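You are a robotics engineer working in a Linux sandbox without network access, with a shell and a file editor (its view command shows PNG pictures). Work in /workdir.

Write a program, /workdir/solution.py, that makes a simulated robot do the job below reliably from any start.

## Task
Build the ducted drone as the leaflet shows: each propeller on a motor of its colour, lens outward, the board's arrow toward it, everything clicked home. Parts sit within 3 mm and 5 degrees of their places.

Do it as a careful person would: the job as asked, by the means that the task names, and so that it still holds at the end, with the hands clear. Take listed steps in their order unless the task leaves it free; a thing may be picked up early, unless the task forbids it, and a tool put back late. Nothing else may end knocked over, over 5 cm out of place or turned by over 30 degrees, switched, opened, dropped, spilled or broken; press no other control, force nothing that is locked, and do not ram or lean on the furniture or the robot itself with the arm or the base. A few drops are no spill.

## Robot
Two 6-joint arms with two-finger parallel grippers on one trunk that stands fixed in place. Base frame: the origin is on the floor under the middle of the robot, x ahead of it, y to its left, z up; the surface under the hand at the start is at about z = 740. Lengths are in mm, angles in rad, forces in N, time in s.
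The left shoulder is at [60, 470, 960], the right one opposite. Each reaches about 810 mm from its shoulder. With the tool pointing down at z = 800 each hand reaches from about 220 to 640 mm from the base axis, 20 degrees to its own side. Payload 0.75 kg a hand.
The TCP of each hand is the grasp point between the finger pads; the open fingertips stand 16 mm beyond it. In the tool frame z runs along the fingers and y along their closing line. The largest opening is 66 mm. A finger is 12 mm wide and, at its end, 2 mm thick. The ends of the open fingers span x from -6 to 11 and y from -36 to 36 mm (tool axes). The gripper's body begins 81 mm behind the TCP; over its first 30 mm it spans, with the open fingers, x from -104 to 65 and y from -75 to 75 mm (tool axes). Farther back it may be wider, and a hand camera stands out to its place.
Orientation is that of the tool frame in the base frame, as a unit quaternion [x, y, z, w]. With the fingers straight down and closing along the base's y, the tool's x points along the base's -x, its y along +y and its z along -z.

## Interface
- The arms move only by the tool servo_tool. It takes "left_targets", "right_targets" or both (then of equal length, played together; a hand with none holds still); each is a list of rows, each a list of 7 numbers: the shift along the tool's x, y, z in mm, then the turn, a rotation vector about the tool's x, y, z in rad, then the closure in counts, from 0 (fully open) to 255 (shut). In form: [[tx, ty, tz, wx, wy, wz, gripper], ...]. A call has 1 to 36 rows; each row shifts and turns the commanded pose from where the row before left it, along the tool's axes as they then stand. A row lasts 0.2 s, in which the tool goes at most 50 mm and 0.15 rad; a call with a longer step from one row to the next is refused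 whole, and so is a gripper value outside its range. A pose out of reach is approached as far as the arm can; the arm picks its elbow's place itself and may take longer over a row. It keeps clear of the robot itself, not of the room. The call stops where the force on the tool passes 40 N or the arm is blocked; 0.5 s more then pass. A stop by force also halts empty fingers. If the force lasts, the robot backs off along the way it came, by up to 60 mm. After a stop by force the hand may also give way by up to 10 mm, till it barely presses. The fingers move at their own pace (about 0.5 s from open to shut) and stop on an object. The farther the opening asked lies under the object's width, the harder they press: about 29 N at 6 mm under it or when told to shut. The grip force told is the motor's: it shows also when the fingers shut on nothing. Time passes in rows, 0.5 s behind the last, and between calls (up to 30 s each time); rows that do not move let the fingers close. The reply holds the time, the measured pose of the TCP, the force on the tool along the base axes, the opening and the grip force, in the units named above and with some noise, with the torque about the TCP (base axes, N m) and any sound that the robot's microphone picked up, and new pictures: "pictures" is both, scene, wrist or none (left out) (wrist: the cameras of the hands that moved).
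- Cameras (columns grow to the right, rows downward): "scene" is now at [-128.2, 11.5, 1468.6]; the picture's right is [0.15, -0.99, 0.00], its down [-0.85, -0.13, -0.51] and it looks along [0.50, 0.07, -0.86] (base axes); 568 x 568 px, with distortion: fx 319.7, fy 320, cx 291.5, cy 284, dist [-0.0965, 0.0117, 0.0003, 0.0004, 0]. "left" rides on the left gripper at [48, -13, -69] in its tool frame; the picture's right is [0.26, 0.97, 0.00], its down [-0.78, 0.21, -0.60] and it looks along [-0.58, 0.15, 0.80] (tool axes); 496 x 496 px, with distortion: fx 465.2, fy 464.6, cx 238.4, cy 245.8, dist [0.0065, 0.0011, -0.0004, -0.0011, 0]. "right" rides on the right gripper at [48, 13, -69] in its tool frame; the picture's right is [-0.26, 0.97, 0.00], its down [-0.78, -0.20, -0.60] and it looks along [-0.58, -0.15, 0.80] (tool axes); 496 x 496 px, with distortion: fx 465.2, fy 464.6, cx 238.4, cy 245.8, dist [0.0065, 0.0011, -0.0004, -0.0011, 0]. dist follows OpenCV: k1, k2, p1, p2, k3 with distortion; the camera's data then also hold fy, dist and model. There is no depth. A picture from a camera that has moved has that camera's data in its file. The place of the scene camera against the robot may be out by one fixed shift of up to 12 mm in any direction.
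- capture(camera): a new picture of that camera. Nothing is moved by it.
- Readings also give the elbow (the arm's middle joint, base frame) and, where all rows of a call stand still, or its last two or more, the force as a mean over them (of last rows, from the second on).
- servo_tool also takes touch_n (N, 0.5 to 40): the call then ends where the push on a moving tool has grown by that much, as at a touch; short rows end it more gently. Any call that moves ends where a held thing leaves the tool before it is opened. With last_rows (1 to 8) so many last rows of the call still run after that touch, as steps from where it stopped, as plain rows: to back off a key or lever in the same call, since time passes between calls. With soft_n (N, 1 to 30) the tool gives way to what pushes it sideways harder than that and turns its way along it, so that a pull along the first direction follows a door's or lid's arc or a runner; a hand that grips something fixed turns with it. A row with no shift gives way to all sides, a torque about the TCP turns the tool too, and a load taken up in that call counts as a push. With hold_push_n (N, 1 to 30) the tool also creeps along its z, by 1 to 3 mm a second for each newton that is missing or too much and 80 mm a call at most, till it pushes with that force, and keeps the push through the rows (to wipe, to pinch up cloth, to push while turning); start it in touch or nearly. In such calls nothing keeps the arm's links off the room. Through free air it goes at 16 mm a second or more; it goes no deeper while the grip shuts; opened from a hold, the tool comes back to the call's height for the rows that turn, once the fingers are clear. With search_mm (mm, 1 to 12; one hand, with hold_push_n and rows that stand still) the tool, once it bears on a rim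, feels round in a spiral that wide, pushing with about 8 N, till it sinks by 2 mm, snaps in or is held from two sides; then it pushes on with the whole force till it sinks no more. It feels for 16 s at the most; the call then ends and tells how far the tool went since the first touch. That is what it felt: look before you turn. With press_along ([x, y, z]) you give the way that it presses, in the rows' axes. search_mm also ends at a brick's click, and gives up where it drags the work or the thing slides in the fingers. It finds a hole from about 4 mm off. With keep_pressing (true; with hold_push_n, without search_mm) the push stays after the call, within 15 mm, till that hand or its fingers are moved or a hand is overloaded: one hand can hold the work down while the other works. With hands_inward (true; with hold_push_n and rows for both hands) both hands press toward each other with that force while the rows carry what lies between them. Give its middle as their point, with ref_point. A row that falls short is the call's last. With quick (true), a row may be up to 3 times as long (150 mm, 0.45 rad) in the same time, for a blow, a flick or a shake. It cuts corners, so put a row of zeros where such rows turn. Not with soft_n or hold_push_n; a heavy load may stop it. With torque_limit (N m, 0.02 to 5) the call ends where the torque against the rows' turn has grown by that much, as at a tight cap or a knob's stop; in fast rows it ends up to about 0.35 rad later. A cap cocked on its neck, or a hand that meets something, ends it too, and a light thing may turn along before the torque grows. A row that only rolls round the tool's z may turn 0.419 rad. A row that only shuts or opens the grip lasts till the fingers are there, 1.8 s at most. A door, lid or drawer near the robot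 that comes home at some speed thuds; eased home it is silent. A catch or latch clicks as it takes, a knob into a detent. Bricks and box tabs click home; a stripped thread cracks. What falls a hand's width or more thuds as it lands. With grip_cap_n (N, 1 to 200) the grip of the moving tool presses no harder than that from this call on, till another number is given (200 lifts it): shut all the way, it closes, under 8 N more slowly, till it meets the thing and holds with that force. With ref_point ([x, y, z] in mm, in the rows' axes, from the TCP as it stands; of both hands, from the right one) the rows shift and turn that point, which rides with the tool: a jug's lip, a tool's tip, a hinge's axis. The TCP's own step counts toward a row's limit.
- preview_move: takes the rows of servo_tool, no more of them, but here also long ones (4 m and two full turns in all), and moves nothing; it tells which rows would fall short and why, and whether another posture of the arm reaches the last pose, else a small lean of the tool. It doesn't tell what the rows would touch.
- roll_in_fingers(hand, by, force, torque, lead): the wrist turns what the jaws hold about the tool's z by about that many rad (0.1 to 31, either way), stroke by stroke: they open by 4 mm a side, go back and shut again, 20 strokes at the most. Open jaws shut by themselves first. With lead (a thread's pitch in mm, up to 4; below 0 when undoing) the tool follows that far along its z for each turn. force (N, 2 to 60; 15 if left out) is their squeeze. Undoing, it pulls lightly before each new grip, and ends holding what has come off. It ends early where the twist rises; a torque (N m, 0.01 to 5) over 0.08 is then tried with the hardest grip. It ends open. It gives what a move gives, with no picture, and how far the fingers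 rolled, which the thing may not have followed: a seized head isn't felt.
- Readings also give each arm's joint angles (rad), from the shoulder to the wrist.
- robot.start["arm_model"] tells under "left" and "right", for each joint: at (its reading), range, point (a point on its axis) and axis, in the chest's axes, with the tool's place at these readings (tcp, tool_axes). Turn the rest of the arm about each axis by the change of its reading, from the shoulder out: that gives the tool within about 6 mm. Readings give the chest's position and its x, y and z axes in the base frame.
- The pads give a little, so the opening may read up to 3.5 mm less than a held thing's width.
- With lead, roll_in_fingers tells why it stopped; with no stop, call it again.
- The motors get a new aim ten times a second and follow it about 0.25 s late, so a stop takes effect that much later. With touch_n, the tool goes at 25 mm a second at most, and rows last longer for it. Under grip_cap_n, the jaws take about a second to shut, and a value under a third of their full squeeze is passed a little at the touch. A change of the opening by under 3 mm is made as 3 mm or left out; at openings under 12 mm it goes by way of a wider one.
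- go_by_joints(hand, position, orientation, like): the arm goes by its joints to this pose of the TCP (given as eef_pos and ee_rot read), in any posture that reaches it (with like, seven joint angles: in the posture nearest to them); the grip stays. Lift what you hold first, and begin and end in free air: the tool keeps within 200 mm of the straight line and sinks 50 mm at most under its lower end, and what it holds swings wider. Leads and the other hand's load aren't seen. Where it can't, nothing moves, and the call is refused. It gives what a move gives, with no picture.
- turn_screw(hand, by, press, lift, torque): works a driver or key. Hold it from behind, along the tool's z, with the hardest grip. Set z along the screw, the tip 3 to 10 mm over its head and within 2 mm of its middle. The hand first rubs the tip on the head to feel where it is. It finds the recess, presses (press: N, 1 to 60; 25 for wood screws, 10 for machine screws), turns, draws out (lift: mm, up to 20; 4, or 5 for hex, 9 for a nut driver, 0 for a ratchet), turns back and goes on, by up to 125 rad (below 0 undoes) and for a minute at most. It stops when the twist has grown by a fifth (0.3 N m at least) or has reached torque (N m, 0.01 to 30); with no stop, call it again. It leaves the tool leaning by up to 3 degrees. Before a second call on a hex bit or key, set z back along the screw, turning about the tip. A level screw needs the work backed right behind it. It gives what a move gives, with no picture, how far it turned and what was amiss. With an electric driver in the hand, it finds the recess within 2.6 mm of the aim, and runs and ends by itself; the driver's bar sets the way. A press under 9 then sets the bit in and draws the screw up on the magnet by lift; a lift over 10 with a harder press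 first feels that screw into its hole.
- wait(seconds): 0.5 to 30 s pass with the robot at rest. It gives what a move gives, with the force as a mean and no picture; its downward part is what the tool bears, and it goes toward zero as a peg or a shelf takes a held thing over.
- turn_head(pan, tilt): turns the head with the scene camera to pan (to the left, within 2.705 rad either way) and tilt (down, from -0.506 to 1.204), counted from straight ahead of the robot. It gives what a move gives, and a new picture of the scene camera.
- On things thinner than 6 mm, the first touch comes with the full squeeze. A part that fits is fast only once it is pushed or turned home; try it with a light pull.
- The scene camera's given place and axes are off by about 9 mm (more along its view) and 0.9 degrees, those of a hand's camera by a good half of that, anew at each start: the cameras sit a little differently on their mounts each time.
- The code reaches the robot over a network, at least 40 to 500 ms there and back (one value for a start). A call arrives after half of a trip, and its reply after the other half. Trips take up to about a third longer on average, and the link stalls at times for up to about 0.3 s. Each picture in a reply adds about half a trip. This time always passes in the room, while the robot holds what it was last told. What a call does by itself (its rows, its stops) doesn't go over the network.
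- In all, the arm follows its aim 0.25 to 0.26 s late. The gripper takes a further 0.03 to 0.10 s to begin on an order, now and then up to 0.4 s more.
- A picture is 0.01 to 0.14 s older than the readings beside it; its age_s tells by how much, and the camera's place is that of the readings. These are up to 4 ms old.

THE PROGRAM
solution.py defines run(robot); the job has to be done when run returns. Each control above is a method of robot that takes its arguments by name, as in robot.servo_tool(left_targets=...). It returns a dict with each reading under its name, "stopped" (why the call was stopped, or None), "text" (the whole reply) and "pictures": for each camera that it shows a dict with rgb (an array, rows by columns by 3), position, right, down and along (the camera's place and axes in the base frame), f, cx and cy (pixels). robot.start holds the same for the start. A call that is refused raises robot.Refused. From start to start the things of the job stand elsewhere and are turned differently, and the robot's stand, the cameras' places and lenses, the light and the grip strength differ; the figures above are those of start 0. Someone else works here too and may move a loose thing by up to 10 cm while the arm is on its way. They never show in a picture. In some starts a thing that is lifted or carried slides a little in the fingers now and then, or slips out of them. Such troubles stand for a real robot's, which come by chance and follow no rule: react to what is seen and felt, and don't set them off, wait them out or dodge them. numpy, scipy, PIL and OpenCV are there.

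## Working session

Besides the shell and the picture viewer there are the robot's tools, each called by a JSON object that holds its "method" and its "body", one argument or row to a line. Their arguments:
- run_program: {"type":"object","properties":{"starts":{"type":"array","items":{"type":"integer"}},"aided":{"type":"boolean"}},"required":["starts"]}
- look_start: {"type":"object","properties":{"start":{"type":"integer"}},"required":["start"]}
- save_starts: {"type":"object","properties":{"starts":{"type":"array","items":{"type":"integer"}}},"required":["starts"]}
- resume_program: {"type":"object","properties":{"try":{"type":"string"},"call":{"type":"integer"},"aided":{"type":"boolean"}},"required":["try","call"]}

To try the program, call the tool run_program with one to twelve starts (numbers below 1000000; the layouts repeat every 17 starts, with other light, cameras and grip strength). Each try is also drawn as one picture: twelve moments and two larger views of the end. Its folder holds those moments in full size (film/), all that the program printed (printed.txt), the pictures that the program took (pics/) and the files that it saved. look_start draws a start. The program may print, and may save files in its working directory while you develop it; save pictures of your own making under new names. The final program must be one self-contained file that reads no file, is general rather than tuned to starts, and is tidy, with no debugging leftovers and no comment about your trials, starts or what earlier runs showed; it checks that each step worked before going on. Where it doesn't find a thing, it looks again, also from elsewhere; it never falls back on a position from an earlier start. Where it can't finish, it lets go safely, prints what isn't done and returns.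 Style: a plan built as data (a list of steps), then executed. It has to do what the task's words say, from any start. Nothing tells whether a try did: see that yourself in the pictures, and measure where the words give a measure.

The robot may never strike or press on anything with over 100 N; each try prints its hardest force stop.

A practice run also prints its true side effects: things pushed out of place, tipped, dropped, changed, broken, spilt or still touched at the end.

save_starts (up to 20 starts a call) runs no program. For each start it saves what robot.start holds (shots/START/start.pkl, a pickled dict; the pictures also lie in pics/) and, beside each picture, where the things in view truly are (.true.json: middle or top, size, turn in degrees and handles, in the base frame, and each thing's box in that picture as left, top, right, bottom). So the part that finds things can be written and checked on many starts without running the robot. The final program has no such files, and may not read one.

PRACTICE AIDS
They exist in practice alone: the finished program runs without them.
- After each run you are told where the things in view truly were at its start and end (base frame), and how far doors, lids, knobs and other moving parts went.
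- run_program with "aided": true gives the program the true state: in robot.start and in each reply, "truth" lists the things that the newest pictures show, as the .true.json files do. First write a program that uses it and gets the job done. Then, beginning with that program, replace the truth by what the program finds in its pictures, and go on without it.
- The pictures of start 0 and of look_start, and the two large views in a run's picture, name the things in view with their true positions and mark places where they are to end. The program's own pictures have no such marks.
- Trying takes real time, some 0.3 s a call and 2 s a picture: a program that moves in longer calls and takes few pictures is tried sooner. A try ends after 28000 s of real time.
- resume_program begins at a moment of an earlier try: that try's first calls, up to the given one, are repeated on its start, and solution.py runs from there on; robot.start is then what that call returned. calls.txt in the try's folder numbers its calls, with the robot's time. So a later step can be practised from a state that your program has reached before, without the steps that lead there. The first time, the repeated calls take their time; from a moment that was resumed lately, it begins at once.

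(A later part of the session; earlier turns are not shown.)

{"method": "run_program", "body": {
  "starts": [110,111,112,113,114,115,116,117,118,119,120,121]
}}

```text
start 110: the program ran to its end; ended at 1061 s after 392 calls; force stops 0; side effects: none; picture: runs/030_start110/film.png
truly, at the start (base frame, mm): ducted drone chassis middle [516.0, 8.0, 753.0], turned -17.0 degrees; flight board middle [454.0, -200.0, 756.0], turned -90.0 degrees; duct middle [361.0, 354.0, 757.0], turned 97.0 degrees; small green propeller middle [338.0, -210.0, 758.0], turned -90.0 degrees; duct middle [497.0, 366.0, 757.0], turned -86.0 degrees; small pink propeller middle [386.0, -210.0, 758.0], turned -90.0 degrees; duct middle [388.0, 240.0, 757.0], turned -86.0 degrees; small pink propeller middle [338.0, -314.0, 758.0], turned -90.0 degrees; duct middle [506.0, 249.0, 757.0], turned -86.0 degrees; small green propeller middle [386.0, -314.0, 758.0], turned -90.0 degrees; nose camera middle [295.0, -353.0, 754.0], turned 99.0 degrees; tail antenna middle [363.0, -388.0, 748.0], turned -94.0 degrees; canopy middle [666.0, -198.0, 753.0], turned 151.0 degrees; clip-in battery middle [522.0, -317.0, 757.0], turned -68.0 degrees; small parts tray middle [450.0, -262.0, 749.0], turned -90.0 degrees; duct tray middle [443.0, 303.0, 745.0], turned -86.0 degrees
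truly, at the end (base frame, mm): ducted drone chassis middle [377.0, 10.0, 753.0], turned -3.0 degrees; duct middle [444.0, 53.0, 759.0], turned -14.0 degrees; small green propeller middle [444.0, 53.0, 764.0], turned -123.0 degrees; duct middle [439.0, -41.0, 759.0], turned 107.0 degrees; small pink propeller middle [439.0, -41.0, 764.0], turned -139.0 degrees; duct middle [316.0, 60.0, 759.0], turned 176.0 degrees; small pink propeller middle [316.0, 60.0, 764.0], turned -124.0 degrees; duct middle [311.0, -34.0, 759.0], turned -134.0 degrees; small green propeller middle [311.0, -34.0, 764.0], turned -122.0 degrees; nose camera middle [374.0, -51.0, 760.0], turned -3.0 degrees; tail antenna middle [381.0, 65.0, 775.0], turned -55.0 degrees; canopy middle [378.0, 10.0, 760.0], turned 177.0 degrees; clip-in battery middle [378.0, 10.0, 778.0], turned -3.0 degrees; duct tray middle [443.0, 303.0, 745.0], turned -86.0 degrees; small parts tray middle [450.0, -262.0, 749.0], turned -90.0 degrees
22 Setback on the way to slide the chassis within easy reach: the right arm cannot reach
The drone is built.

start 111: the program ran to its end; ended at 1010 s after 367 calls; force stops 0; side effects: none; picture: runs/030_start111/film.png
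truly, at the start (base frame, mm): ducted drone chassis middle [502.0, 79.0, 753.0], turned -88.0 degrees; flight board middle [441.0, -151.0, 756.0], turned -78.0 degrees; duct middle [394.0, 421.0, 757.0], turned -101.0 degrees; small green propeller middle [330.0, -184.0, 758.0], turned -78.0 degrees; duct middle [509.0, 398.0, 757.0], turned -101.0 degrees; small pink propeller middle [377.0, -174.0, 758.0], turned -78.0 degrees; duct middle [371.0, 305.0, 757.0], turned -101.0 degrees; small pink propeller middle [351.0, -286.0, 758.0], turned -78.0 degrees; duct middle [487.0, 282.0, 757.0], turned -101.0 degrees; small green propeller middle [398.0, -276.0, 758.0], turned -78.0 degrees; nose camera middle [501.0, -230.0, 758.0], turned 27.0 degrees; tail antenna middle [523.0, -281.0, 753.0], turned 1.0 degrees; canopy middle [500.0, -132.0, 758.0], turned 12.0 degrees; clip-in battery middle [612.0, -80.0, 752.0], turned -17.0 degrees; duct tray middle [440.0, 351.0, 745.0], turned -101.0 degrees; small parts tray middle [450.0, -212.0, 749.0], turned -78.0 degrees
truly, at the end (base frame, mm): ducted drone chassis middle [349.0, 20.0, 753.0], turned -90.0 degrees; duct middle [396.0, -44.0, 759.0], turned 5.0 degrees; small green propeller middle [396.0, -44.0, 764.0], turned -135.0 degrees; duct middle [302.0, -44.0, 759.0], turned 34.0 degrees; small pink propeller middle [397.0, 84.0, 764.0], turned -136.0 degrees; duct middle [397.0, 84.0, 759.0], turned 152.0 degrees; small pink propeller middle [302.0, -44.0, 764.0], turned -121.0 degrees; duct middle [303.0, 84.0, 759.0], turned -15.0 degrees; small green propeller middle [303.0, 84.0, 764.0], turned -120.0 degrees; nose camera middle [289.0, 20.0, 760.0], turned -90.0 degrees; tail antenna middle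 [405.0, 20.0, 775.0], turned -56.0 degrees; canopy middle [349.0, 20.0, 760.0], turned -90.0 degrees; clip-in battery middle [349.0, 20.0, 778.0], turned -91.0 degrees; duct tray middle [440.0, 351.0, 745.0], turned -101.0 degrees; small parts tray middle [449.0, -212.0, 749.0], turned -78.0 degrees
The drone is built.

start 112: the program ran to its end; ended at 1043 s after 340 calls; force stops 0; side effects: none; picture: runs/030_start112/film.png
truly, at the start (base frame, mm): ducted drone chassis middle [467.0, 12.0, 753.0], turned -94.0 degrees; flight board middle [404.0, -200.0, 756.0], turned -90.0 degrees; duct middle [338.0, 374.0, 757.0], turned 6.0 degrees; small green propeller middle [288.0, -210.0, 758.0], turned -90.0 degrees; duct middle [460.0, 361.0, 757.0], turned -90.0 degrees; small pink propeller middle [336.0, -210.0, 758.0], turned -90.0 degrees; duct middle [342.0, 264.0, 757.0], turned 176.0 degrees; small pink propeller middle [288.0, -314.0, 758.0], turned -90.0 degrees; duct middle [461.0, 243.0, 757.0], turned -90.0 degrees; small green propeller middle [336.0, -314.0, 758.0], turned -90.0 degrees; nose camera middle [431.0, -345.0, 758.0], turned -105.0 degrees; tail antenna middle [309.0, -148.0, 752.0], turned -4.0 degrees; canopy middle [484.0, -214.0, 758.0], turned -90.0 degrees; clip-in battery middle [590.0, -172.0, 752.0], turned 32.0 degrees; small parts tray middle [400.0, -262.0, 749.0], turned -90.0 degrees; duct tray middle [401.0, 302.0, 745.0], turned -90.0 degrees
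truly, at the end (base frame, mm): ducted drone chassis middle [322.0, 8.0, 753.0], turned -91.0 degrees; duct middle [368.0, -57.0, 759.0], turned 146.0 degrees; small green propeller middle [368.0, -57.0, 764.0], turned -134.0 degrees; duct middle [274.0, -56.0, 759.0], turned 66.0 degrees; small pink propeller middle [274.0, -56.0, 764.0], turned -122.0 degrees; duct middle [370.0, 71.0, 759.0], turned 157.0 degrees; small pink propeller middle [370.0, 71.0, 764.0], turned 58.0 degrees; duct middle [276.0, 72.0, 759.0], turned -2.0 degrees; small green propeller middle [276.0, 72.0, 764.0], turned -105.0 degrees; nose camera middle [261.0, 9.0, 760.0], turned -91.0 degrees; tail antenna middle [378.0, 7.0, 775.0], turned 161.0 degrees; canopy middle [322.0, 8.0, 760.0], turned -91.0 degrees; clip-in battery middle [322.0, 8.0, 778.0], turned 89.0 degrees; duct tray middle [401.0, 302.0, 745.0], turned -90.0 degrees; small parts tray middle [400.0, -263.0, 749.0], turned -90.0 degrees
The drone is built.

start 113: the program ran to its end; ended at 1003 s after 337 calls; force stops 0; side effects: none; picture: runs/030_start113/film.png
truly, at the start (base frame, mm): ducted drone chassis middle [568.0, 27.0, 753.0], turned -82.0 degrees; flight board middle [500.0, -213.0, 756.0], turned -92.0 degrees; duct middle [435.0, 375.0, 757.0], turned -96.0 degrees; small green propeller middle [384.0, -219.0, 758.0], turned -92.0 degrees; duct middle [548.0, 382.0, 757.0], turned 7.0 degrees; small pink propeller middle [432.0, -220.0, 758.0], turned -92.0 degrees; duct middle [423.0, 258.0, 757.0], turned -96.0 degrees; small pink propeller middle [381.0, -323.0, 758.0], turned -92.0 degrees; duct middle [541.0, 246.0, 757.0], turned -96.0 degrees; small green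 propeller middle [429.0, -324.0, 758.0], turned -92.0 degrees; nose camera middle [495.0, -300.0, 758.0], turned 126.0 degrees; tail antenna middle [429.0, -139.0, 748.0], turned -83.0 degrees; canopy middle [599.0, -210.0, 758.0], turned 91.0 degrees; clip-in battery middle [588.0, -303.0, 757.0], turned -19.0 degrees; duct tray middle [488.0, 310.0, 745.0], turned -96.0 degrees; small parts tray middle [494.0, -274.0, 749.0], turned -92.0 degrees
truly, at the end (base frame, mm): ducted drone chassis middle [367.0, 3.0, 753.0], turned -80.0 degrees; duct middle [333.0, -68.0, 759.0], turned -165.0 degrees; small green propeller middle [425.0, -52.0, 764.0], turned -124.0 degrees; duct middle [310.0, 57.0, 759.0], turned -46.0 degrees; small pink propeller middle [402.0, 74.0, 764.0], turned -126.0 degrees; duct middle [402.0, 74.0, 759.0], turned 172.0 degrees; small pink propeller middle [333.0, -68.0, 764.0], turned -126.0 degrees; duct middle [425.0, -52.0, 759.0], turned -175.0 degrees; small green propeller middle [310.0, 57.0, 764.0], turned -110.0 degrees; nose camera middle [308.0, -8.0, 760.0], turned -80.0 degrees; tail antenna middle [422.0, 13.0, 775.0], turned -50.0 degrees; canopy middle [367.0, 3.0, 760.0], turned 101.0 degrees; clip-in battery middle [367.0, 3.0, 778.0], turned -80.0 degrees; duct tray middle [488.0, 310.0, 745.0], turned -96.0 degrees; small parts tray middle [493.0, -274.0, 749.0], turned -92.0 degrees
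The drone is built.

start 114: the program ran to its end; ended at 1254 s after 396 calls; force stops 0; side effects: none; picture: runs/030_start114/film.png
truly, at the start (base frame, mm): ducted drone chassis middle [499.0, -38.0, 753.0], turned 180.0 degrees; flight board middle [454.0, -250.0, 756.0], turned -90.0 degrees; duct middle [367.0, 283.0, 757.0], turned -75.0 degrees; small green propeller middle [338.0, -260.0, 758.0], turned -90.0 degrees; duct middle [482.0, 313.0, 757.0], turned -75.0 degrees; small pink propeller middle [386.0, -260.0, 758.0], turned -90.0 degrees; duct middle [398.0, 169.0, 757.0], turned -75.0 degrees; small pink propeller middle [338.0, -364.0, 758.0], turned -90.0 degrees; duct middle [512.0, 199.0, 757.0], turned -75.0 degrees; small green propeller middle [386.0, -364.0, 758.0], turned -90.0 degrees; nose camera middle [502.0, -310.0, 758.0], turned -69.0 degrees; tail antenna middle [512.0, -437.0, 748.0], turned -97.0 degrees; canopy middle [537.0, -245.0, 758.0], turned 77.0 degrees; clip-in battery middle [660.0, -268.0, 752.0], turned -15.0 degrees; small parts tray middle [450.0, -312.0, 749.0], turned -90.0 degrees; duct tray middle [440.0, 241.0, 745.0], turned -75.0 degrees
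truly, at the end (base frame, mm): ducted drone chassis middle [376.0, 1.0, 753.0], turned -178.0 degrees; duct middle [313.0, -49.0, 759.0], turned 149.0 degrees; small green propeller middle [313.0, -49.0, 764.0], turned -116.0 degrees; duct middle [309.0, 45.0, 759.0], turned -119.0 degrees; small pink propeller middle [309.0, 45.0, 764.0], turned -119.0 degrees; duct middle [441.0, -44.0, 759.0], turned 60.0 degrees; small pink propeller middle [441.0, -44.0, 764.0], turned -134.0 degrees; duct middle [437.0, 50.0, 759.0], turned -176.0 degrees; small green propeller middle [437.0, 50.0, 764.0], turned -118.0 degrees; nose camera middle [373.0, 61.0, 760.0], turned -177.0 degrees; tail antenna middle [378.0, -55.0, 775.0], turned 14.0 degrees; canopy middle [375.0, 1.0, 760.0], turned -177.0 degrees; clip-in battery middle [375.0, 1.0, 778.0], turned 2.0 degrees; small parts tray middle [450.0, -312.0, 749.0], turned -90.0 degrees; duct tray middle [440.0, 241.0, 745.0], turned -75.0 degrees
332 Setback on the way to fit duct 4: the duct 4 is not in its seat
The drone is built.

start 115: the program ran to its end; ended at 1032 s after 354 calls; force stops 0; side effects: none; picture: runs/030_start115/film.png
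truly, at the start (base frame, mm): ducted drone chassis middle [532.0, 47.0, 753.0], turned 16.0 degrees; flight board middle [454.0, -150.0, 756.0], turned -90.0 degrees; duct middle [378.0, 394.0, 757.0], turned -87.0 degrees; small green propeller middle [338.0, -160.0, 758.0], turned -90.0 degrees; duct middle [496.0, 400.0, 757.0], turned -87.0 degrees; small pink propeller middle [386.0, -160.0, 758.0], turned -90.0 degrees; duct middle [384.0, 276.0, 757.0], turned -87.0 degrees; small pink propeller middle [338.0, -264.0, 758.0], turned -90.0 degrees; duct middle [502.0, 282.0, 757.0], turned -87.0 degrees; small green propeller middle [386.0, -264.0, 758.0], turned -90.0 degrees; nose camera middle [468.0, -219.0, 758.0], turned -110.0 degrees; tail antenna middle [293.0, -111.0, 748.0], turned 175.0 degrees; canopy middle [534.0, -164.0, 758.0], turned -90.0 degrees; clip-in battery middle [713.0, -215.0, 752.0], turned 16.0 degrees; small parts tray middle [450.0, -212.0, 749.0], turned -90.0 degrees; duct tray middle [440.0, 338.0, 745.0], turned -87.0 degrees
truly, at the end (base frame, mm): ducted drone chassis middle [352.0, 16.0, 753.0], turned -12.0 degrees; duct middle [425.0, 48.0, 759.0], turned 137.0 degrees; small green propeller middle [425.0, 48.0, 764.0], turned -132.0 degrees; duct middle [405.0, -44.0, 759.0], turned 108.0 degrees; small pink propeller middle [300.0, 76.0, 764.0], turned -118.0 degrees; duct middle [300.0, 76.0, 759.0], turned 167.0 degrees; small pink propeller middle [405.0, -44.0, 764.0], turned -133.0 degrees; duct middle [280.0, -16.0, 759.0], turned 155.0 degrees; small green propeller middle [280.0, -16.0, 764.0], turned -117.0 degrees; nose camera middle [340.0, -43.0, 760.0], turned -12.0 degrees; tail antenna middle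 [365.0, 71.0, 775.0], turned 143.0 degrees; canopy middle [353.0, 16.0, 760.0], turned -12.0 degrees; clip-in battery middle [353.0, 16.0, 778.0], turned -13.0 degrees; duct tray middle [440.0, 338.0, 745.0], turned -87.0 degrees; small parts tray middle [450.0, -212.0, 749.0], turned -90.0 degrees
15 Setback on the way to slide the chassis within easy reach: the chassis is not where it was
The drone is built.

start 116: the program ran to its end; ended at 1149 s after 350 calls; force stops 0; side effects: none; picture: runs/030_start116/film.png
truly, at the start (base frame, mm): ducted drone chassis middle [481.0, -10.0, 753.0], turned -99.0 degrees; flight board middle [454.0, -200.0, 756.0], turned -90.0 degrees; duct middle [387.0, 328.0, 757.0], turned -87.0 degrees; small green propeller middle [338.0, -210.0, 758.0], turned -90.0 degrees; duct middle [505.0, 333.0, 757.0], turned -87.0 degrees; small pink propeller middle [386.0, -210.0, 758.0], turned -90.0 degrees; duct middle [372.0, 209.0, 757.0], turned -117.0 degrees; small pink propeller middle [338.0, -314.0, 758.0], turned -90.0 degrees; duct middle [510.0, 216.0, 757.0], turned -87.0 degrees; small green propeller middle [386.0, -314.0, 758.0], turned -90.0 degrees; nose camera middle [282.0, -271.0, 753.0], turned -144.0 degrees; tail antenna middle [474.0, -387.0, 748.0], turned -111.0 degrees; canopy middle [541.0, -290.0, 758.0], turned -37.0 degrees; clip-in battery middle [711.0, -300.0, 752.0], turned 111.0 degrees; small parts tray middle [450.0, -262.0, 749.0], turned -90.0 degrees; duct tray middle [448.0, 272.0, 745.0], turned -87.0 degrees
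truly, at the end (base frame, mm): ducted drone chassis middle [339.0, 6.0, 753.0], turned -84.0 degrees; duct middle [393.0, -53.0, 759.0], turned -173.0 degrees; small green propeller middle [393.0, -53.0, 764.0], turned -128.0 degrees; duct middle [299.0, -63.0, 759.0], turned 156.0 degrees; small pink propeller middle [299.0, -63.0, 764.0], turned -130.0 degrees; duct middle [379.0, 74.0, 759.0], turned 170.0 degrees; small pink propeller middle [379.0, 74.0, 764.0], turned -130.0 degrees; duct middle [286.0, 64.0, 759.0], turned 85.0 degrees; small green propeller middle [286.0, 64.0, 764.0], turned -114.0 degrees; nose camera middle [279.0, -1.0, 760.0], turned -84.0 degrees; tail antenna middle [395.0, 12.0, 775.0], turned 107.0 degrees; canopy middle [339.0, 6.0, 760.0], turned -84.0 degrees; clip-in battery middle [339.0, 6.0, 778.0], turned 96.0 degrees; small parts tray middle [451.0, -262.0, 749.0], turned -90.0 degrees; duct tray middle [448.0, 272.0, 745.0], turned -87.0 degrees
The drone is built.

start 117: the program ran to its end; ended at 949 s after 359 calls; force stops 0; side effects: none; picture: runs/030_start117/film.png
truly, at the start (base frame, mm): ducted drone chassis middle [516.0, 13.0, 753.0], turned 163.0 degrees; flight board middle [445.0, -198.0, 756.0], turned -88.0 degrees; duct middle [392.0, 411.0, 757.0], turned -94.0 degrees; small green propeller middle [330.0, -213.0, 758.0], turned -88.0 degrees; duct middle [509.0, 403.0, 757.0], turned -94.0 degrees; small pink propeller middle [378.0, -211.0, 758.0], turned -88.0 degrees; duct middle [384.0, 293.0, 757.0], turned -94.0 degrees; small pink propeller middle [334.0, -317.0, 758.0], turned -88.0 degrees; duct middle [501.0, 285.0, 757.0], turned -94.0 degrees; small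 green propeller middle [382.0, -315.0, 758.0], turned -88.0 degrees; nose camera middle [444.0, -264.0, 758.0], turned -88.0 degrees; tail antenna middle [454.0, -302.0, 753.0], turned 11.0 degrees; canopy middle [651.0, -228.0, 753.0], turned -167.0 degrees; clip-in battery middle [528.0, -263.0, 757.0], turned 129.0 degrees; small parts tray middle [444.0, -260.0, 749.0], turned -88.0 degrees
truly, at the end (base frame, mm): ducted drone chassis middle [355.0, 14.0, 753.0], turned 163.0 degrees; duct middle [280.0, -12.0, 759.0], turned -80.0 degrees; small green propeller middle [280.0, -12.0, 764.0], turned -122.0 degrees; duct middle [307.0, 78.0, 759.0], turned -97.0 degrees; small pink propeller middle [307.0, 78.0, 764.0], turned -138.0 degrees; duct middle [402.0, -50.0, 759.0], turned 141.0 degrees; small pink propeller middle [402.0, -50.0, 764.0], turned -140.0 degrees; duct middle [430.0, 40.0, 759.0], turned 147.0 degrees; small green propeller middle [430.0, 40.0, 764.0], turned -122.0 degrees; nose camera middle [373.0, 72.0, 760.0], turned 163.0 degrees; tail antenna middle [338.0, -40.0, 775.0], turned -109.0 degrees; canopy middle [355.0, 14.0, 760.0], turned 163.0 degrees; clip-in battery middle [355.0, 14.0, 778.0], turned 163.0 degrees; duct tray middle [446.0, 348.0, 745.0], turned -94.0 degrees; small parts tray middle [443.0, -260.0, 749.0], turned -88.0 degrees
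The drone is built.

start 118: the program ran to its end; ended at 1231 s after 421 calls; force stops 0; side effects: none; picture: runs/030_start118/film.png
truly, at the start (base frame, mm): ducted drone chassis middle [455.0, 94.0, 753.0], turned -98.0 degrees; flight board middle [404.0, -100.0, 756.0], turned -90.0 degrees; duct middle [317.0, 435.0, 757.0], turned 81.0 degrees; small green propeller middle [288.0, -110.0, 758.0], turned -90.0 degrees; duct middle [450.0, 419.0, 757.0], turned -88.0 degrees; small pink propeller middle [336.0, -110.0, 758.0], turned -90.0 degrees; duct middle [336.0, 297.0, 757.0], turned -88.0 degrees; small pink propeller middle [288.0, -214.0, 758.0], turned -90.0 degrees; duct middle [454.0, 301.0, 757.0], turned -88.0 degrees; small green propeller middle [336.0, -214.0, 758.0], turned -90.0 degrees; nose camera middle [241.0, -288.0, 753.0], turned 7.0 degrees; tail antenna middle [455.0, -158.0, 753.0], turned -47.0 degrees; canopy middle [484.0, -114.0, 758.0], turned -90.0 degrees; clip-in battery middle [609.0, -136.0, 752.0], turned -8.0 degrees; duct tray middle [393.0, 358.0, 745.0], turned -88.0 degrees; small parts tray middle [400.0, -162.0, 749.0], turned -90.0 degrees
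truly, at the end (base frame, mm): ducted drone chassis middle [306.0, 69.0, 753.0], turned -82.0 degrees; duct middle [362.0, 12.0, 759.0], turned 1.0 degrees; small green propeller middle [362.0, 12.0, 764.0], turned -126.0 degrees; duct middle [269.0, -2.0, 759.0], turned 6.0 degrees; small pink propeller middle [269.0, -2.0, 764.0], turned -130.0 degrees; duct middle [343.0, 139.0, 759.0], turned -169.0 degrees; small pink propeller middle [343.0, 139.0, 764.0], turned -127.0 degrees; duct middle [250.0, 125.0, 759.0], turned 12.0 degrees; small green propeller middle [250.0, 125.0, 764.0], turned 114.0 degrees; nose camera middle [246.0, 60.0, 760.0], turned -82.0 degrees; tail antenna middle [361.0, 77.0, 775.0], turned -38.0 degrees; canopy middle [306.0, 69.0, 760.0], turned -82.0 degrees; clip-in battery middle [306.0, 69.0, 778.0], turned 99.0 degrees; duct tray middle [393.0, 358.0, 745.0], turned -88.0 degrees; small parts tray middle [401.0, -162.0, 749.0], turned -90.0 degrees
281 Setback on the way to fit duct 2: the duct 2 did not click
298 Setback on the way to fit duct 2: the duct 2 did not click
314 Setback on the way to fit duct 2: the duct 2 did not click
The drone is built.

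start 119: the program ran to its end; ended at 1064 s after 331 calls; force stops 0; side effects: none; picture: runs/030_start119/film.png
truly, at the start (base frame, mm): ducted drone chassis middle [485.0, 48.0, 753.0], turned -91.0 degrees; flight board middle [445.0, -141.0, 756.0], turned -90.0 degrees; duct middle [401.0, 405.0, 757.0], turned -107.0 degrees; small green propeller middle [330.0, -151.0, 758.0], turned -90.0 degrees; duct middle [514.0, 371.0, 757.0], turned -107.0 degrees; small pink propeller middle [378.0, -151.0, 758.0], turned -90.0 degrees; duct middle [367.0, 293.0, 757.0], turned -107.0 degrees; small pink propeller middle [330.0, -255.0, 758.0], turned -90.0 degrees; duct middle [480.0, 258.0, 757.0], turned -107.0 degrees; small green propeller middle [378.0, -255.0, 758.0], turned -90.0 degrees; nose camera middle [442.0, -207.0, 758.0], turned -90.0 degrees; tail antenna middle [295.0, -133.0, 753.0], turned 77.0 degrees; canopy middle [519.0, -172.0, 758.0], turned 88.0 degrees; clip-in battery middle [552.0, -239.0, 757.0], turned -164.0 degrees; small parts tray middle [442.0, -203.0, 749.0], turned -90.0 degrees; duct tray middle [441.0, 332.0, 745.0], turned -107.0 degrees
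truly, at the end (base frame, mm): ducted drone chassis middle [331.0, 23.0, 753.0], turned -89.0 degrees; duct middle [379.0, -41.0, 759.0], turned 136.0 degrees; small green propeller middle [379.0, -41.0, 764.0], turned -133.0 degrees; duct middle [285.0, -42.0, 759.0], turned -144.0 degrees; small pink propeller middle [285.0, -42.0, 764.0], turned -120.0 degrees; duct middle [377.0, 87.0, 759.0], turned -115.0 degrees; small pink propeller middle [377.0, 87.0, 764.0], turned -136.0 degrees; duct middle [283.0, 86.0, 759.0], turned -133.0 degrees; small green propeller middle [283.0, 86.0, 764.0], turned -119.0 degrees; nose camera middle [270.0, 22.0, 760.0], turned -89.0 degrees; tail antenna middle [387.0, 23.0, 775.0], turned -162.0 degrees; canopy middle [331.0, 23.0, 760.0], turned 91.0 degrees; clip-in battery middle [331.0, 22.0, 778.0], turned 90.0 degrees; duct tray middle [441.0, 332.0, 745.0], turned -107.0 degrees; small parts tray middle [442.0, -203.0, 749.0], turned -90.0 degrees
The drone is built.

start 120: the program ran to its end; ended at 1034 s after 384 calls; force stops 0; side effects: none; picture: runs/030_start120/film.png
truly, at the start (base frame, mm): ducted drone chassis middle [432.0, 104.0, 753.0], turned -92.0 degrees; flight board middle [416.0, -102.0, 756.0], turned -98.0 degrees; duct middle [335.0, 424.0, 757.0], turned -92.0 degrees; small green propeller middle [300.0, -95.0, 758.0], turned -98.0 degrees; duct middle [445.0, 413.0, 757.0], turned 167.0 degrees; small pink propeller middle [347.0, -102.0, 758.0], turned -98.0 degrees; duct middle [335.0, 286.0, 757.0], turned 173.0 degrees; small pink propeller middle [285.0, -198.0, 758.0], turned -98.0 degrees; duct middle [448.0, 302.0, 757.0], turned -92.0 degrees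; small green propeller middle [333.0, -205.0, 758.0], turned -98.0 degrees; nose camera middle [410.0, -188.0, 758.0], turned 128.0 degrees; tail antenna middle [388.0, -32.0, 748.0], turned 101.0 degrees; canopy middle [481.0, -162.0, 758.0], turned -6.0 degrees; clip-in battery middle [499.0, -243.0, 757.0], turned 88.0 degrees; small parts tray middle [403.0, -162.0, 749.0], turned -98.0 degrees; duct tray middle [391.0, 363.0, 745.0], turned -92.0 degrees
truly, at the end (base frame, mm): ducted drone chassis middle [331.0, 91.0, 753.0], turned -60.0 degrees; duct middle [403.0, 58.0, 759.0], turned -44.0 degrees; small green propeller middle [403.0, 58.0, 764.0], turned -56.0 degrees; duct middle [322.0, 12.0, 759.0], turned 106.0 degrees; small pink propeller middle [322.0, 12.0, 764.0], turned -121.0 degrees; duct middle [340.0, 169.0, 759.0], turned 126.0 degrees; small pink propeller middle [340.0, 169.0, 764.0], turned -106.0 degrees; duct middle [258.0, 123.0, 759.0], turned -75.0 degrees; small green propeller middle [258.0, 123.0, 764.0], turned 105.0 degrees; nose camera middle [278.0, 60.0, 760.0], turned -60.0 degrees; tail antenna middle [379.0, 118.0, 775.0], turned 12.0 degrees; canopy middle [331.0, 91.0, 760.0], turned -60.0 degrees; clip-in battery middle [331.0, 90.0, 778.0], turned 120.0 degrees; duct tray middle [391.0, 361.0, 745.0], turned -92.0 degrees; small parts tray middle [404.0, -163.0, 749.0], turned -98.0 degrees
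The drone is built.

start 121: the program ran to its end; ended at 1000 s after 359 calls; force stops 0; side effects: none; picture: runs/030_start121/film.png
truly, at the start (base frame, mm): ducted drone chassis middle [426.0, 55.0, 753.0], turned -81.0 degrees; flight board middle [403.0, -160.0, 756.0], turned -93.0 degrees; duct middle [338.0, 419.0, 757.0], turned -95.0 degrees; small green propeller middle [287.0, -164.0, 758.0], turned -93.0 degrees; duct middle [455.0, 408.0, 757.0], turned -95.0 degrees; small pink propeller middle [335.0, -166.0, 758.0], turned -93.0 degrees; duct middle [311.0, 300.0, 757.0], turned -118.0 degrees; small pink propeller middle [282.0, -268.0, 758.0], turned -93.0 degrees; duct middle [445.0, 291.0, 757.0], turned -95.0 degrees; small green propeller middle [330.0, -270.0, 758.0], turned -93.0 degrees; nose camera middle [454.0, -275.0, 758.0], turned -175.0 degrees; tail antenna middle [348.0, -90.0, 748.0], turned -87.0 degrees; canopy middle [498.0, -164.0, 758.0], turned -135.0 degrees; clip-in battery middle [571.0, -285.0, 752.0], turned -55.0 degrees; small parts tray middle [396.0, -221.0, 749.0], turned -93.0 degrees; duct tray middle [392.0, 355.0, 745.0], turned -95.0 degrees
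truly, at the end (base frame, mm): ducted drone chassis middle [332.0, 38.0, 753.0], turned -81.0 degrees; duct middle [389.0, -18.0, 759.0], turned -130.0 degrees; small green propeller middle [389.0, -18.0, 764.0], turned -125.0 degrees; duct middle [296.0, -33.0, 759.0], turned -129.0 degrees; small pink propeller middle [296.0, -33.0, 764.0], turned -113.0 degrees; duct middle [369.0, 108.0, 759.0], turned 162.0 degrees; small pink propeller middle [369.0, 108.0, 764.0], turned 37.0 degrees; duct middle [276.0, 93.0, 759.0], turned 5.0 degrees; small green propeller middle [276.0, 93.0, 764.0], turned -110.0 degrees; nose camera middle [272.0, 28.0, 760.0], turned -81.0 degrees; tail antenna middle [388.0, 46.0, 775.0], turned 137.0 degrees; canopy middle [332.0, 37.0, 760.0], turned -81.0 degrees; clip-in battery middle [332.0, 37.0, 778.0], turned -81.0 degrees; duct tray middle [392.0, 355.0, 745.0], turned -95.0 degrees; small parts tray middle [395.0, -222.0, 749.0], turned -93.0 degrees
The drone is built.
```

```bash
cd /workdir; awk '$1>=255 && $1<=335' runs/030_start118/notes.txt | grep -v "trim\|fingers" | cut -c1-190 | head -90
```

```text
255 grip duct 2 gap 1.10 off [ 0.04  0.67  0.18  0.76 -0.11  1.51]
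257    track left duct 2 share 0.93 hits 152 odd 1.8 blur 7/3 [-0.74  1.73  0.42 -0.18 -0.67 -0.37] (457.3 301.2 789.8) yaw 0.1 tilt 2.8
258    track left duct 2 share 0.91 hits 146 odd 1.9 blur 0/0 [-0.06 -0.36 -0.4   0.02  0.07 -0.35] (247.0 136.5 795.2) yaw 97.7 tilt 0.1
258    track left chassis share 0.88 hits 487 odd 1.9 blur 8/1 [ 0.02 -0.22 -0.47  1.    0.28  0.74] (301.5 80.9 739.8) yaw -172.4 tilt 0.4
259    track left duct 2 share 0.90 hits 138 odd 1.3 blur 0/0 [-0.09 -0.27 -0.29  0.06 -0.02 -0.19] (248.6 134.6 773.4) yaw 97.7 tilt 1.1
259    track left chassis share 0.92 hits 427 odd 0.9 blur 3/1 [ 0.01 -0.24 -0.2   0.13  0.14 -0.2 ] (301.9 80.5 740.5) yaw -172.5 tilt 0.2
259   went to 14.00 [-0.38  0.83  0.22 -3.37 -1.38 13.92] [ 1.  -0.9  2.6]
260    track left duct 2 share 0.91 hits 148 odd 1.3 blur 0/0 [-0.16 -0.38 -0.16 -0.   -0.02 -0.14] (246.7 138.6 763.3) yaw 97.6 tilt 0.7
260    track left chassis share 0.90 hits 410 odd 0.3 blur 7/1 [-0.06 -0.16 -0.06  0.14 -0.2   0.25] (301.8 80.5 740.0) yaw -172.5 tilt 0.1
260   went to 0.00 [-0.31 -0.33  0.08  0.84  0.07  4.21] [ 0.2 -1.1  2.1]
261    track left duct 2 share 0.90 hits 136 odd 0.9 blur 0/0 [-0.17 -0.22 -0.04  0.08 -0.04 -0.11] (247.6 138.0 759.3) yaw 97.3 tilt 0.3
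261    track left chassis share 0.93 hits 399 odd 0.1 blur 8/1 [-0.04 -0.02 -0.06 -0.16  0.19  0.16] (302.0 80.7 740.3) yaw -172.5 tilt 0.1
261   went to 0.00 [-0.13  0.02 -0.23 -0.05 -0.61 -0.12] [-1.4  2.6  1.8]
262    track left duct 2 share 0.86 hits 124 odd 0.9 blur 0/0 [-0.16 -0.13 -0.03  0.11 -0.06 -0.1 ] (247.9 136.5 758.5) yaw 97.6 tilt 0.6
262    track left chassis share 0.90 hits 384 odd 0.4 blur 0/0 [-0.01 -0.01 -0.05 -0.03  0.14 -0.13] (301.9 80.6 740.5) yaw -172.4 tilt 0.0
262   went to 14.00 [-0.36  0.46  0.05 -1.46 -0.9  10.95] [ 0.3 -0.6  1.8]
264    track left duct 2 share 0.87 hits 110 odd 1.0 blur 0/0 [-0.26 -0.11 -0.02  0.11 -0.03 -0.07] (247.9 136.0 757.7) yaw 97.7 tilt 0.6
264    track left chassis share 0.89 hits 379 odd 1.6 blur 0/0 [ 0.   -0.02 -0.02 -0.16 -0.27 -0.13] (302.0 80.2 740.3) yaw -172.5 tilt 0.0
264   align [ 0.06  0.14 -0.16  0.14 -0.1  -0.31]
265    track left duct 2 share 0.80 hits 125 odd 1.3 blur 0/0 [-0.18 -0.08 -0.01  0.14 -0.06 -0.12] (246.0 137.6 752.0) yaw 97.9 tilt 0.1
265    track left chassis share 0.87 hits 349 odd 0.1 blur 8/3 [ 0.02  0.03  0.    0.1  -0.25 -0.08] (301.7 80.3 740.2) yaw -172.5 tilt 0.1
265   went to 0.00 [0.01 0.07 0.34 0.24 0.64 4.67] [-0.3  0.6  2.7]
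266    track left duct 2 share 0.82 hits 98 odd 2.3 blur 0/0 [-0.35 -0.05 -0.05  0.17 -0.07 -0.1 ] (247.9 137.5 748.2) yaw 97.3 tilt 0.4
266    track left chassis share 0.85 hits 319 odd 1.2 blur 9/3 [-0.01 -0.09  0.06 -1.22 -0.32 -0.09] (303.0 80.0 740.2) yaw -172.6 tilt 0.0
266   went to 0.00 [-0.26  0.15 -0.18  0.23 -0.02  0.84] [-2.1  5.5  2.3]
267   pressed 7 [285.21 121.94 759.42] [ 3.2 -5.7  8.9] 1.50
271    track left chassis share 0.86 hits 1010 odd 1.1 blur 6/3 [ 0.09  0.16  0.17 -0.07  0.32  1.28] (302.9 79.7 739.5) yaw -172.6 tilt 0.3
271    track left duct 2 share 0.97 hits 303 odd 0.9 blur 10/3 [-0.07 -0.02  0.22 -0.54  1.56 -0.99] (248.1 137.2 748.0) yaw 96.7 tilt 0.6
275   pressed 11 [249.33 135.63 760.3 ] [ 2.2 -2.6 16.9] 64.60
276   pressed 17 [249.18 135.92 759.82] [ 2.8 -4.9 18.8] 64.60
277   pressed 23 [248.99 135.94 759.57] [ 0.6 -1.5 17.6] 64.20
278   pressed 29 [248.89 136.21 759.53] [ 1.5 -1.8 18.9] 64.20
281    track left chassis share 0.87 hits 964 odd 9.1 blur 5/3 [ 0.01  0.43 -0.15 -1.18  2.66  2.77] (304.7 76.6 739.9) yaw -172.1 tilt 0.2
281    track left duct 2 share 0.95 hits 276 odd 4.2 blur 6/1 [ 0.07  0.1  -0.   -1.56  1.52  1.28] (248.8 134.5 748.0) yaw 96.8 tilt 0.6
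281   checked [-0.63  0.32  0.   -0.25 -0.18  0.62]
281 SETBACK the duct 2 did not click 
286    track left chassis share 0.87 hits 993 odd 0.7 blur 0/0 [ 0.07  0.16 -0.09 -0.08  0.17  0.47] (303.9 77.9 740.0) yaw -172.1 tilt 0.2
286    track left duct 2 share 0.98 hits 277 odd 0.2 blur 0/0 [ 0.07  0.06 -0.05 -0.17  0.06  0.08] (248.6 134.8 748.0) yaw 96.9 tilt 0.6
291   pressed 11 [252.09 128.85 763.18] [-0.8  1.3 12.7] 65.40
292   pressed 17 [252.43 129.   762.33] [ 0.8 -0.9 17.3] 65.00
293   pressed 23 [252.47 129.39 761.97] [ 1.7 -0.9 20.5] 65.00
294   pressed 29 [252.2  129.65 761.77] [ 1.9 -2.2 19.9] 65.00
298    track left chassis share 0.77 hits 706 odd 5.3 blur 6/3 [0.53 0.11 0.07 3.23 0.15 1.45] (306.2 75.9 739.3) yaw -172.2 tilt 0.5
298    track left duct 2 share 0.76 hits 250 odd 1.9 blur 6/1 [-0.28 -0.65 -0.43  1.31  0.58  0.26] (249.7 133.2 748.1) yaw 96.9 tilt 0.2
298    track left chassis share 0.79 hits 705 odd 0.6 blur 0/0 [ 0.27  0.02  0.06  0.05 -0.01  0.27] (304.8 76.7 740.0) yaw -172.3 tilt 0.3
298    track left duct 2 share 0.75 hits 233 odd 0.3 blur 0/0 [-0.13 -0.24 -0.15  0.03  0.01 -0.  ] (249.6 133.4 748.1) yaw 96.9 tilt 0.2
298   checked again [-0.08  0.19  0.   -0.44 -0.04  0.72]
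298 SETBACK the duct 2 did not click 
303    track left chassis share 0.87 hits 997 odd 2.2 blur 5/1 [ 0.    0.12  0.08 -0.87  1.1   1.32] (305.5 75.0 739.9) yaw -172.2 tilt 0.2
303    track left duct 2 share 0.99 hits 281 odd 0.6 blur 0/0 [-0.29  0.22  0.17  0.07  0.02  0.18] (250.2 132.8 747.9) yaw 96.9 tilt 0.5
308   pressed 11 [253.04 127.92 763.45] [0.8 1.2 7.3] 65.40
309   pressed 17 [252.94 128.51 762.78] [ 0.3 -0.9 11.3] 65.00
310   pressed 23 [252.79 128.54 762.11] [ 2.3 -3.2 17. ] 65.00
311   pressed 29 [252.73 129.29 761.36] [ 3.5 -6.1 18.6] 64.60
314    track left chassis share 0.88 hits 951 odd 1.0 blur 5/3 [ 0.11  0.22 -0.1  -0.36  0.62  0.94] (305.7 75.2 739.9) yaw -172.0 tilt 0.2
314    track left duct 2 share 0.94 hits 280 odd 0.6 blur 6/1 [-0.2   0.14  0.19 -0.36  0.42  0.37] (250.4 132.1 748.0) yaw 96.9 tilt 0.5
314   checked [-0.35  0.22  0.   -0.31 -0.18  0.73]
314 SETBACK the duct 2 did not click 
319 ASTRAY left
322    track left chassis share 0.84 hits 1008 odd 0.9 blur 5/3 [ 0.04  0.13  0.03 -0.37  0.46  0.98] (306.0 74.8 739.7) yaw -172.0 tilt 0.2
322    track left duct 2 share 0.98 hits 387 odd 0.1 blur 0/0 [ 0.01  0.08 -0.   -0.05  0.11  0.04] (250.5 131.9 748.1) yaw 97.0 tilt 0.4
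329 TEXT heard: snap
329   pressed 11 [249.52 134.22 759.42] [ 2.2 -1.9 17.3] 65.00
332    track left chassis share 0.83 hits 900 odd 0.3 blur 5/3 [ 0.02  0.2  -0.13 -0.1   0.1   0.47] (305.9 75.1 739.9) yaw -171.8 tilt 0.1
332    track left duct 2 share 0.94 hits 331 odd 0.3 blur 6/3 [-0.38 -0.    0.3  -0.07 -0.12  0.38] (250.3 131.7 746.9) yaw 96.8 tilt 0.4
332   checked [-0.33  0.12  0.   -0.14 -0.1  -0.29]
332 STEP fit duct 3 time 790
332 taking duct 3 4.36 left
333    track left duct 3 share 0.98 hits 269 odd 8.9 blur 18/9 [ -0.35 -45.98  61.86  -0.51  -1.23  -2.4 ] (316.4 434.6 746.2) yaw -76.9 tilt 0.5
334    track left duct 3 share 1.00 hits 282 odd 1.2 blur 8/3 [-0.7  -0.    0.13  0.72  0.21 -0.15] (317.1 435.3 745.7) yaw -76.9 tilt 1.1
335    track left duct 3 share 0.98 hits 228 odd 3.8 blur 5/1 [-0.92 -0.1   0.17  0.37  0.12 -0.14] (317.3 435.2 745.6) yaw -77.2 tilt 1.6
```

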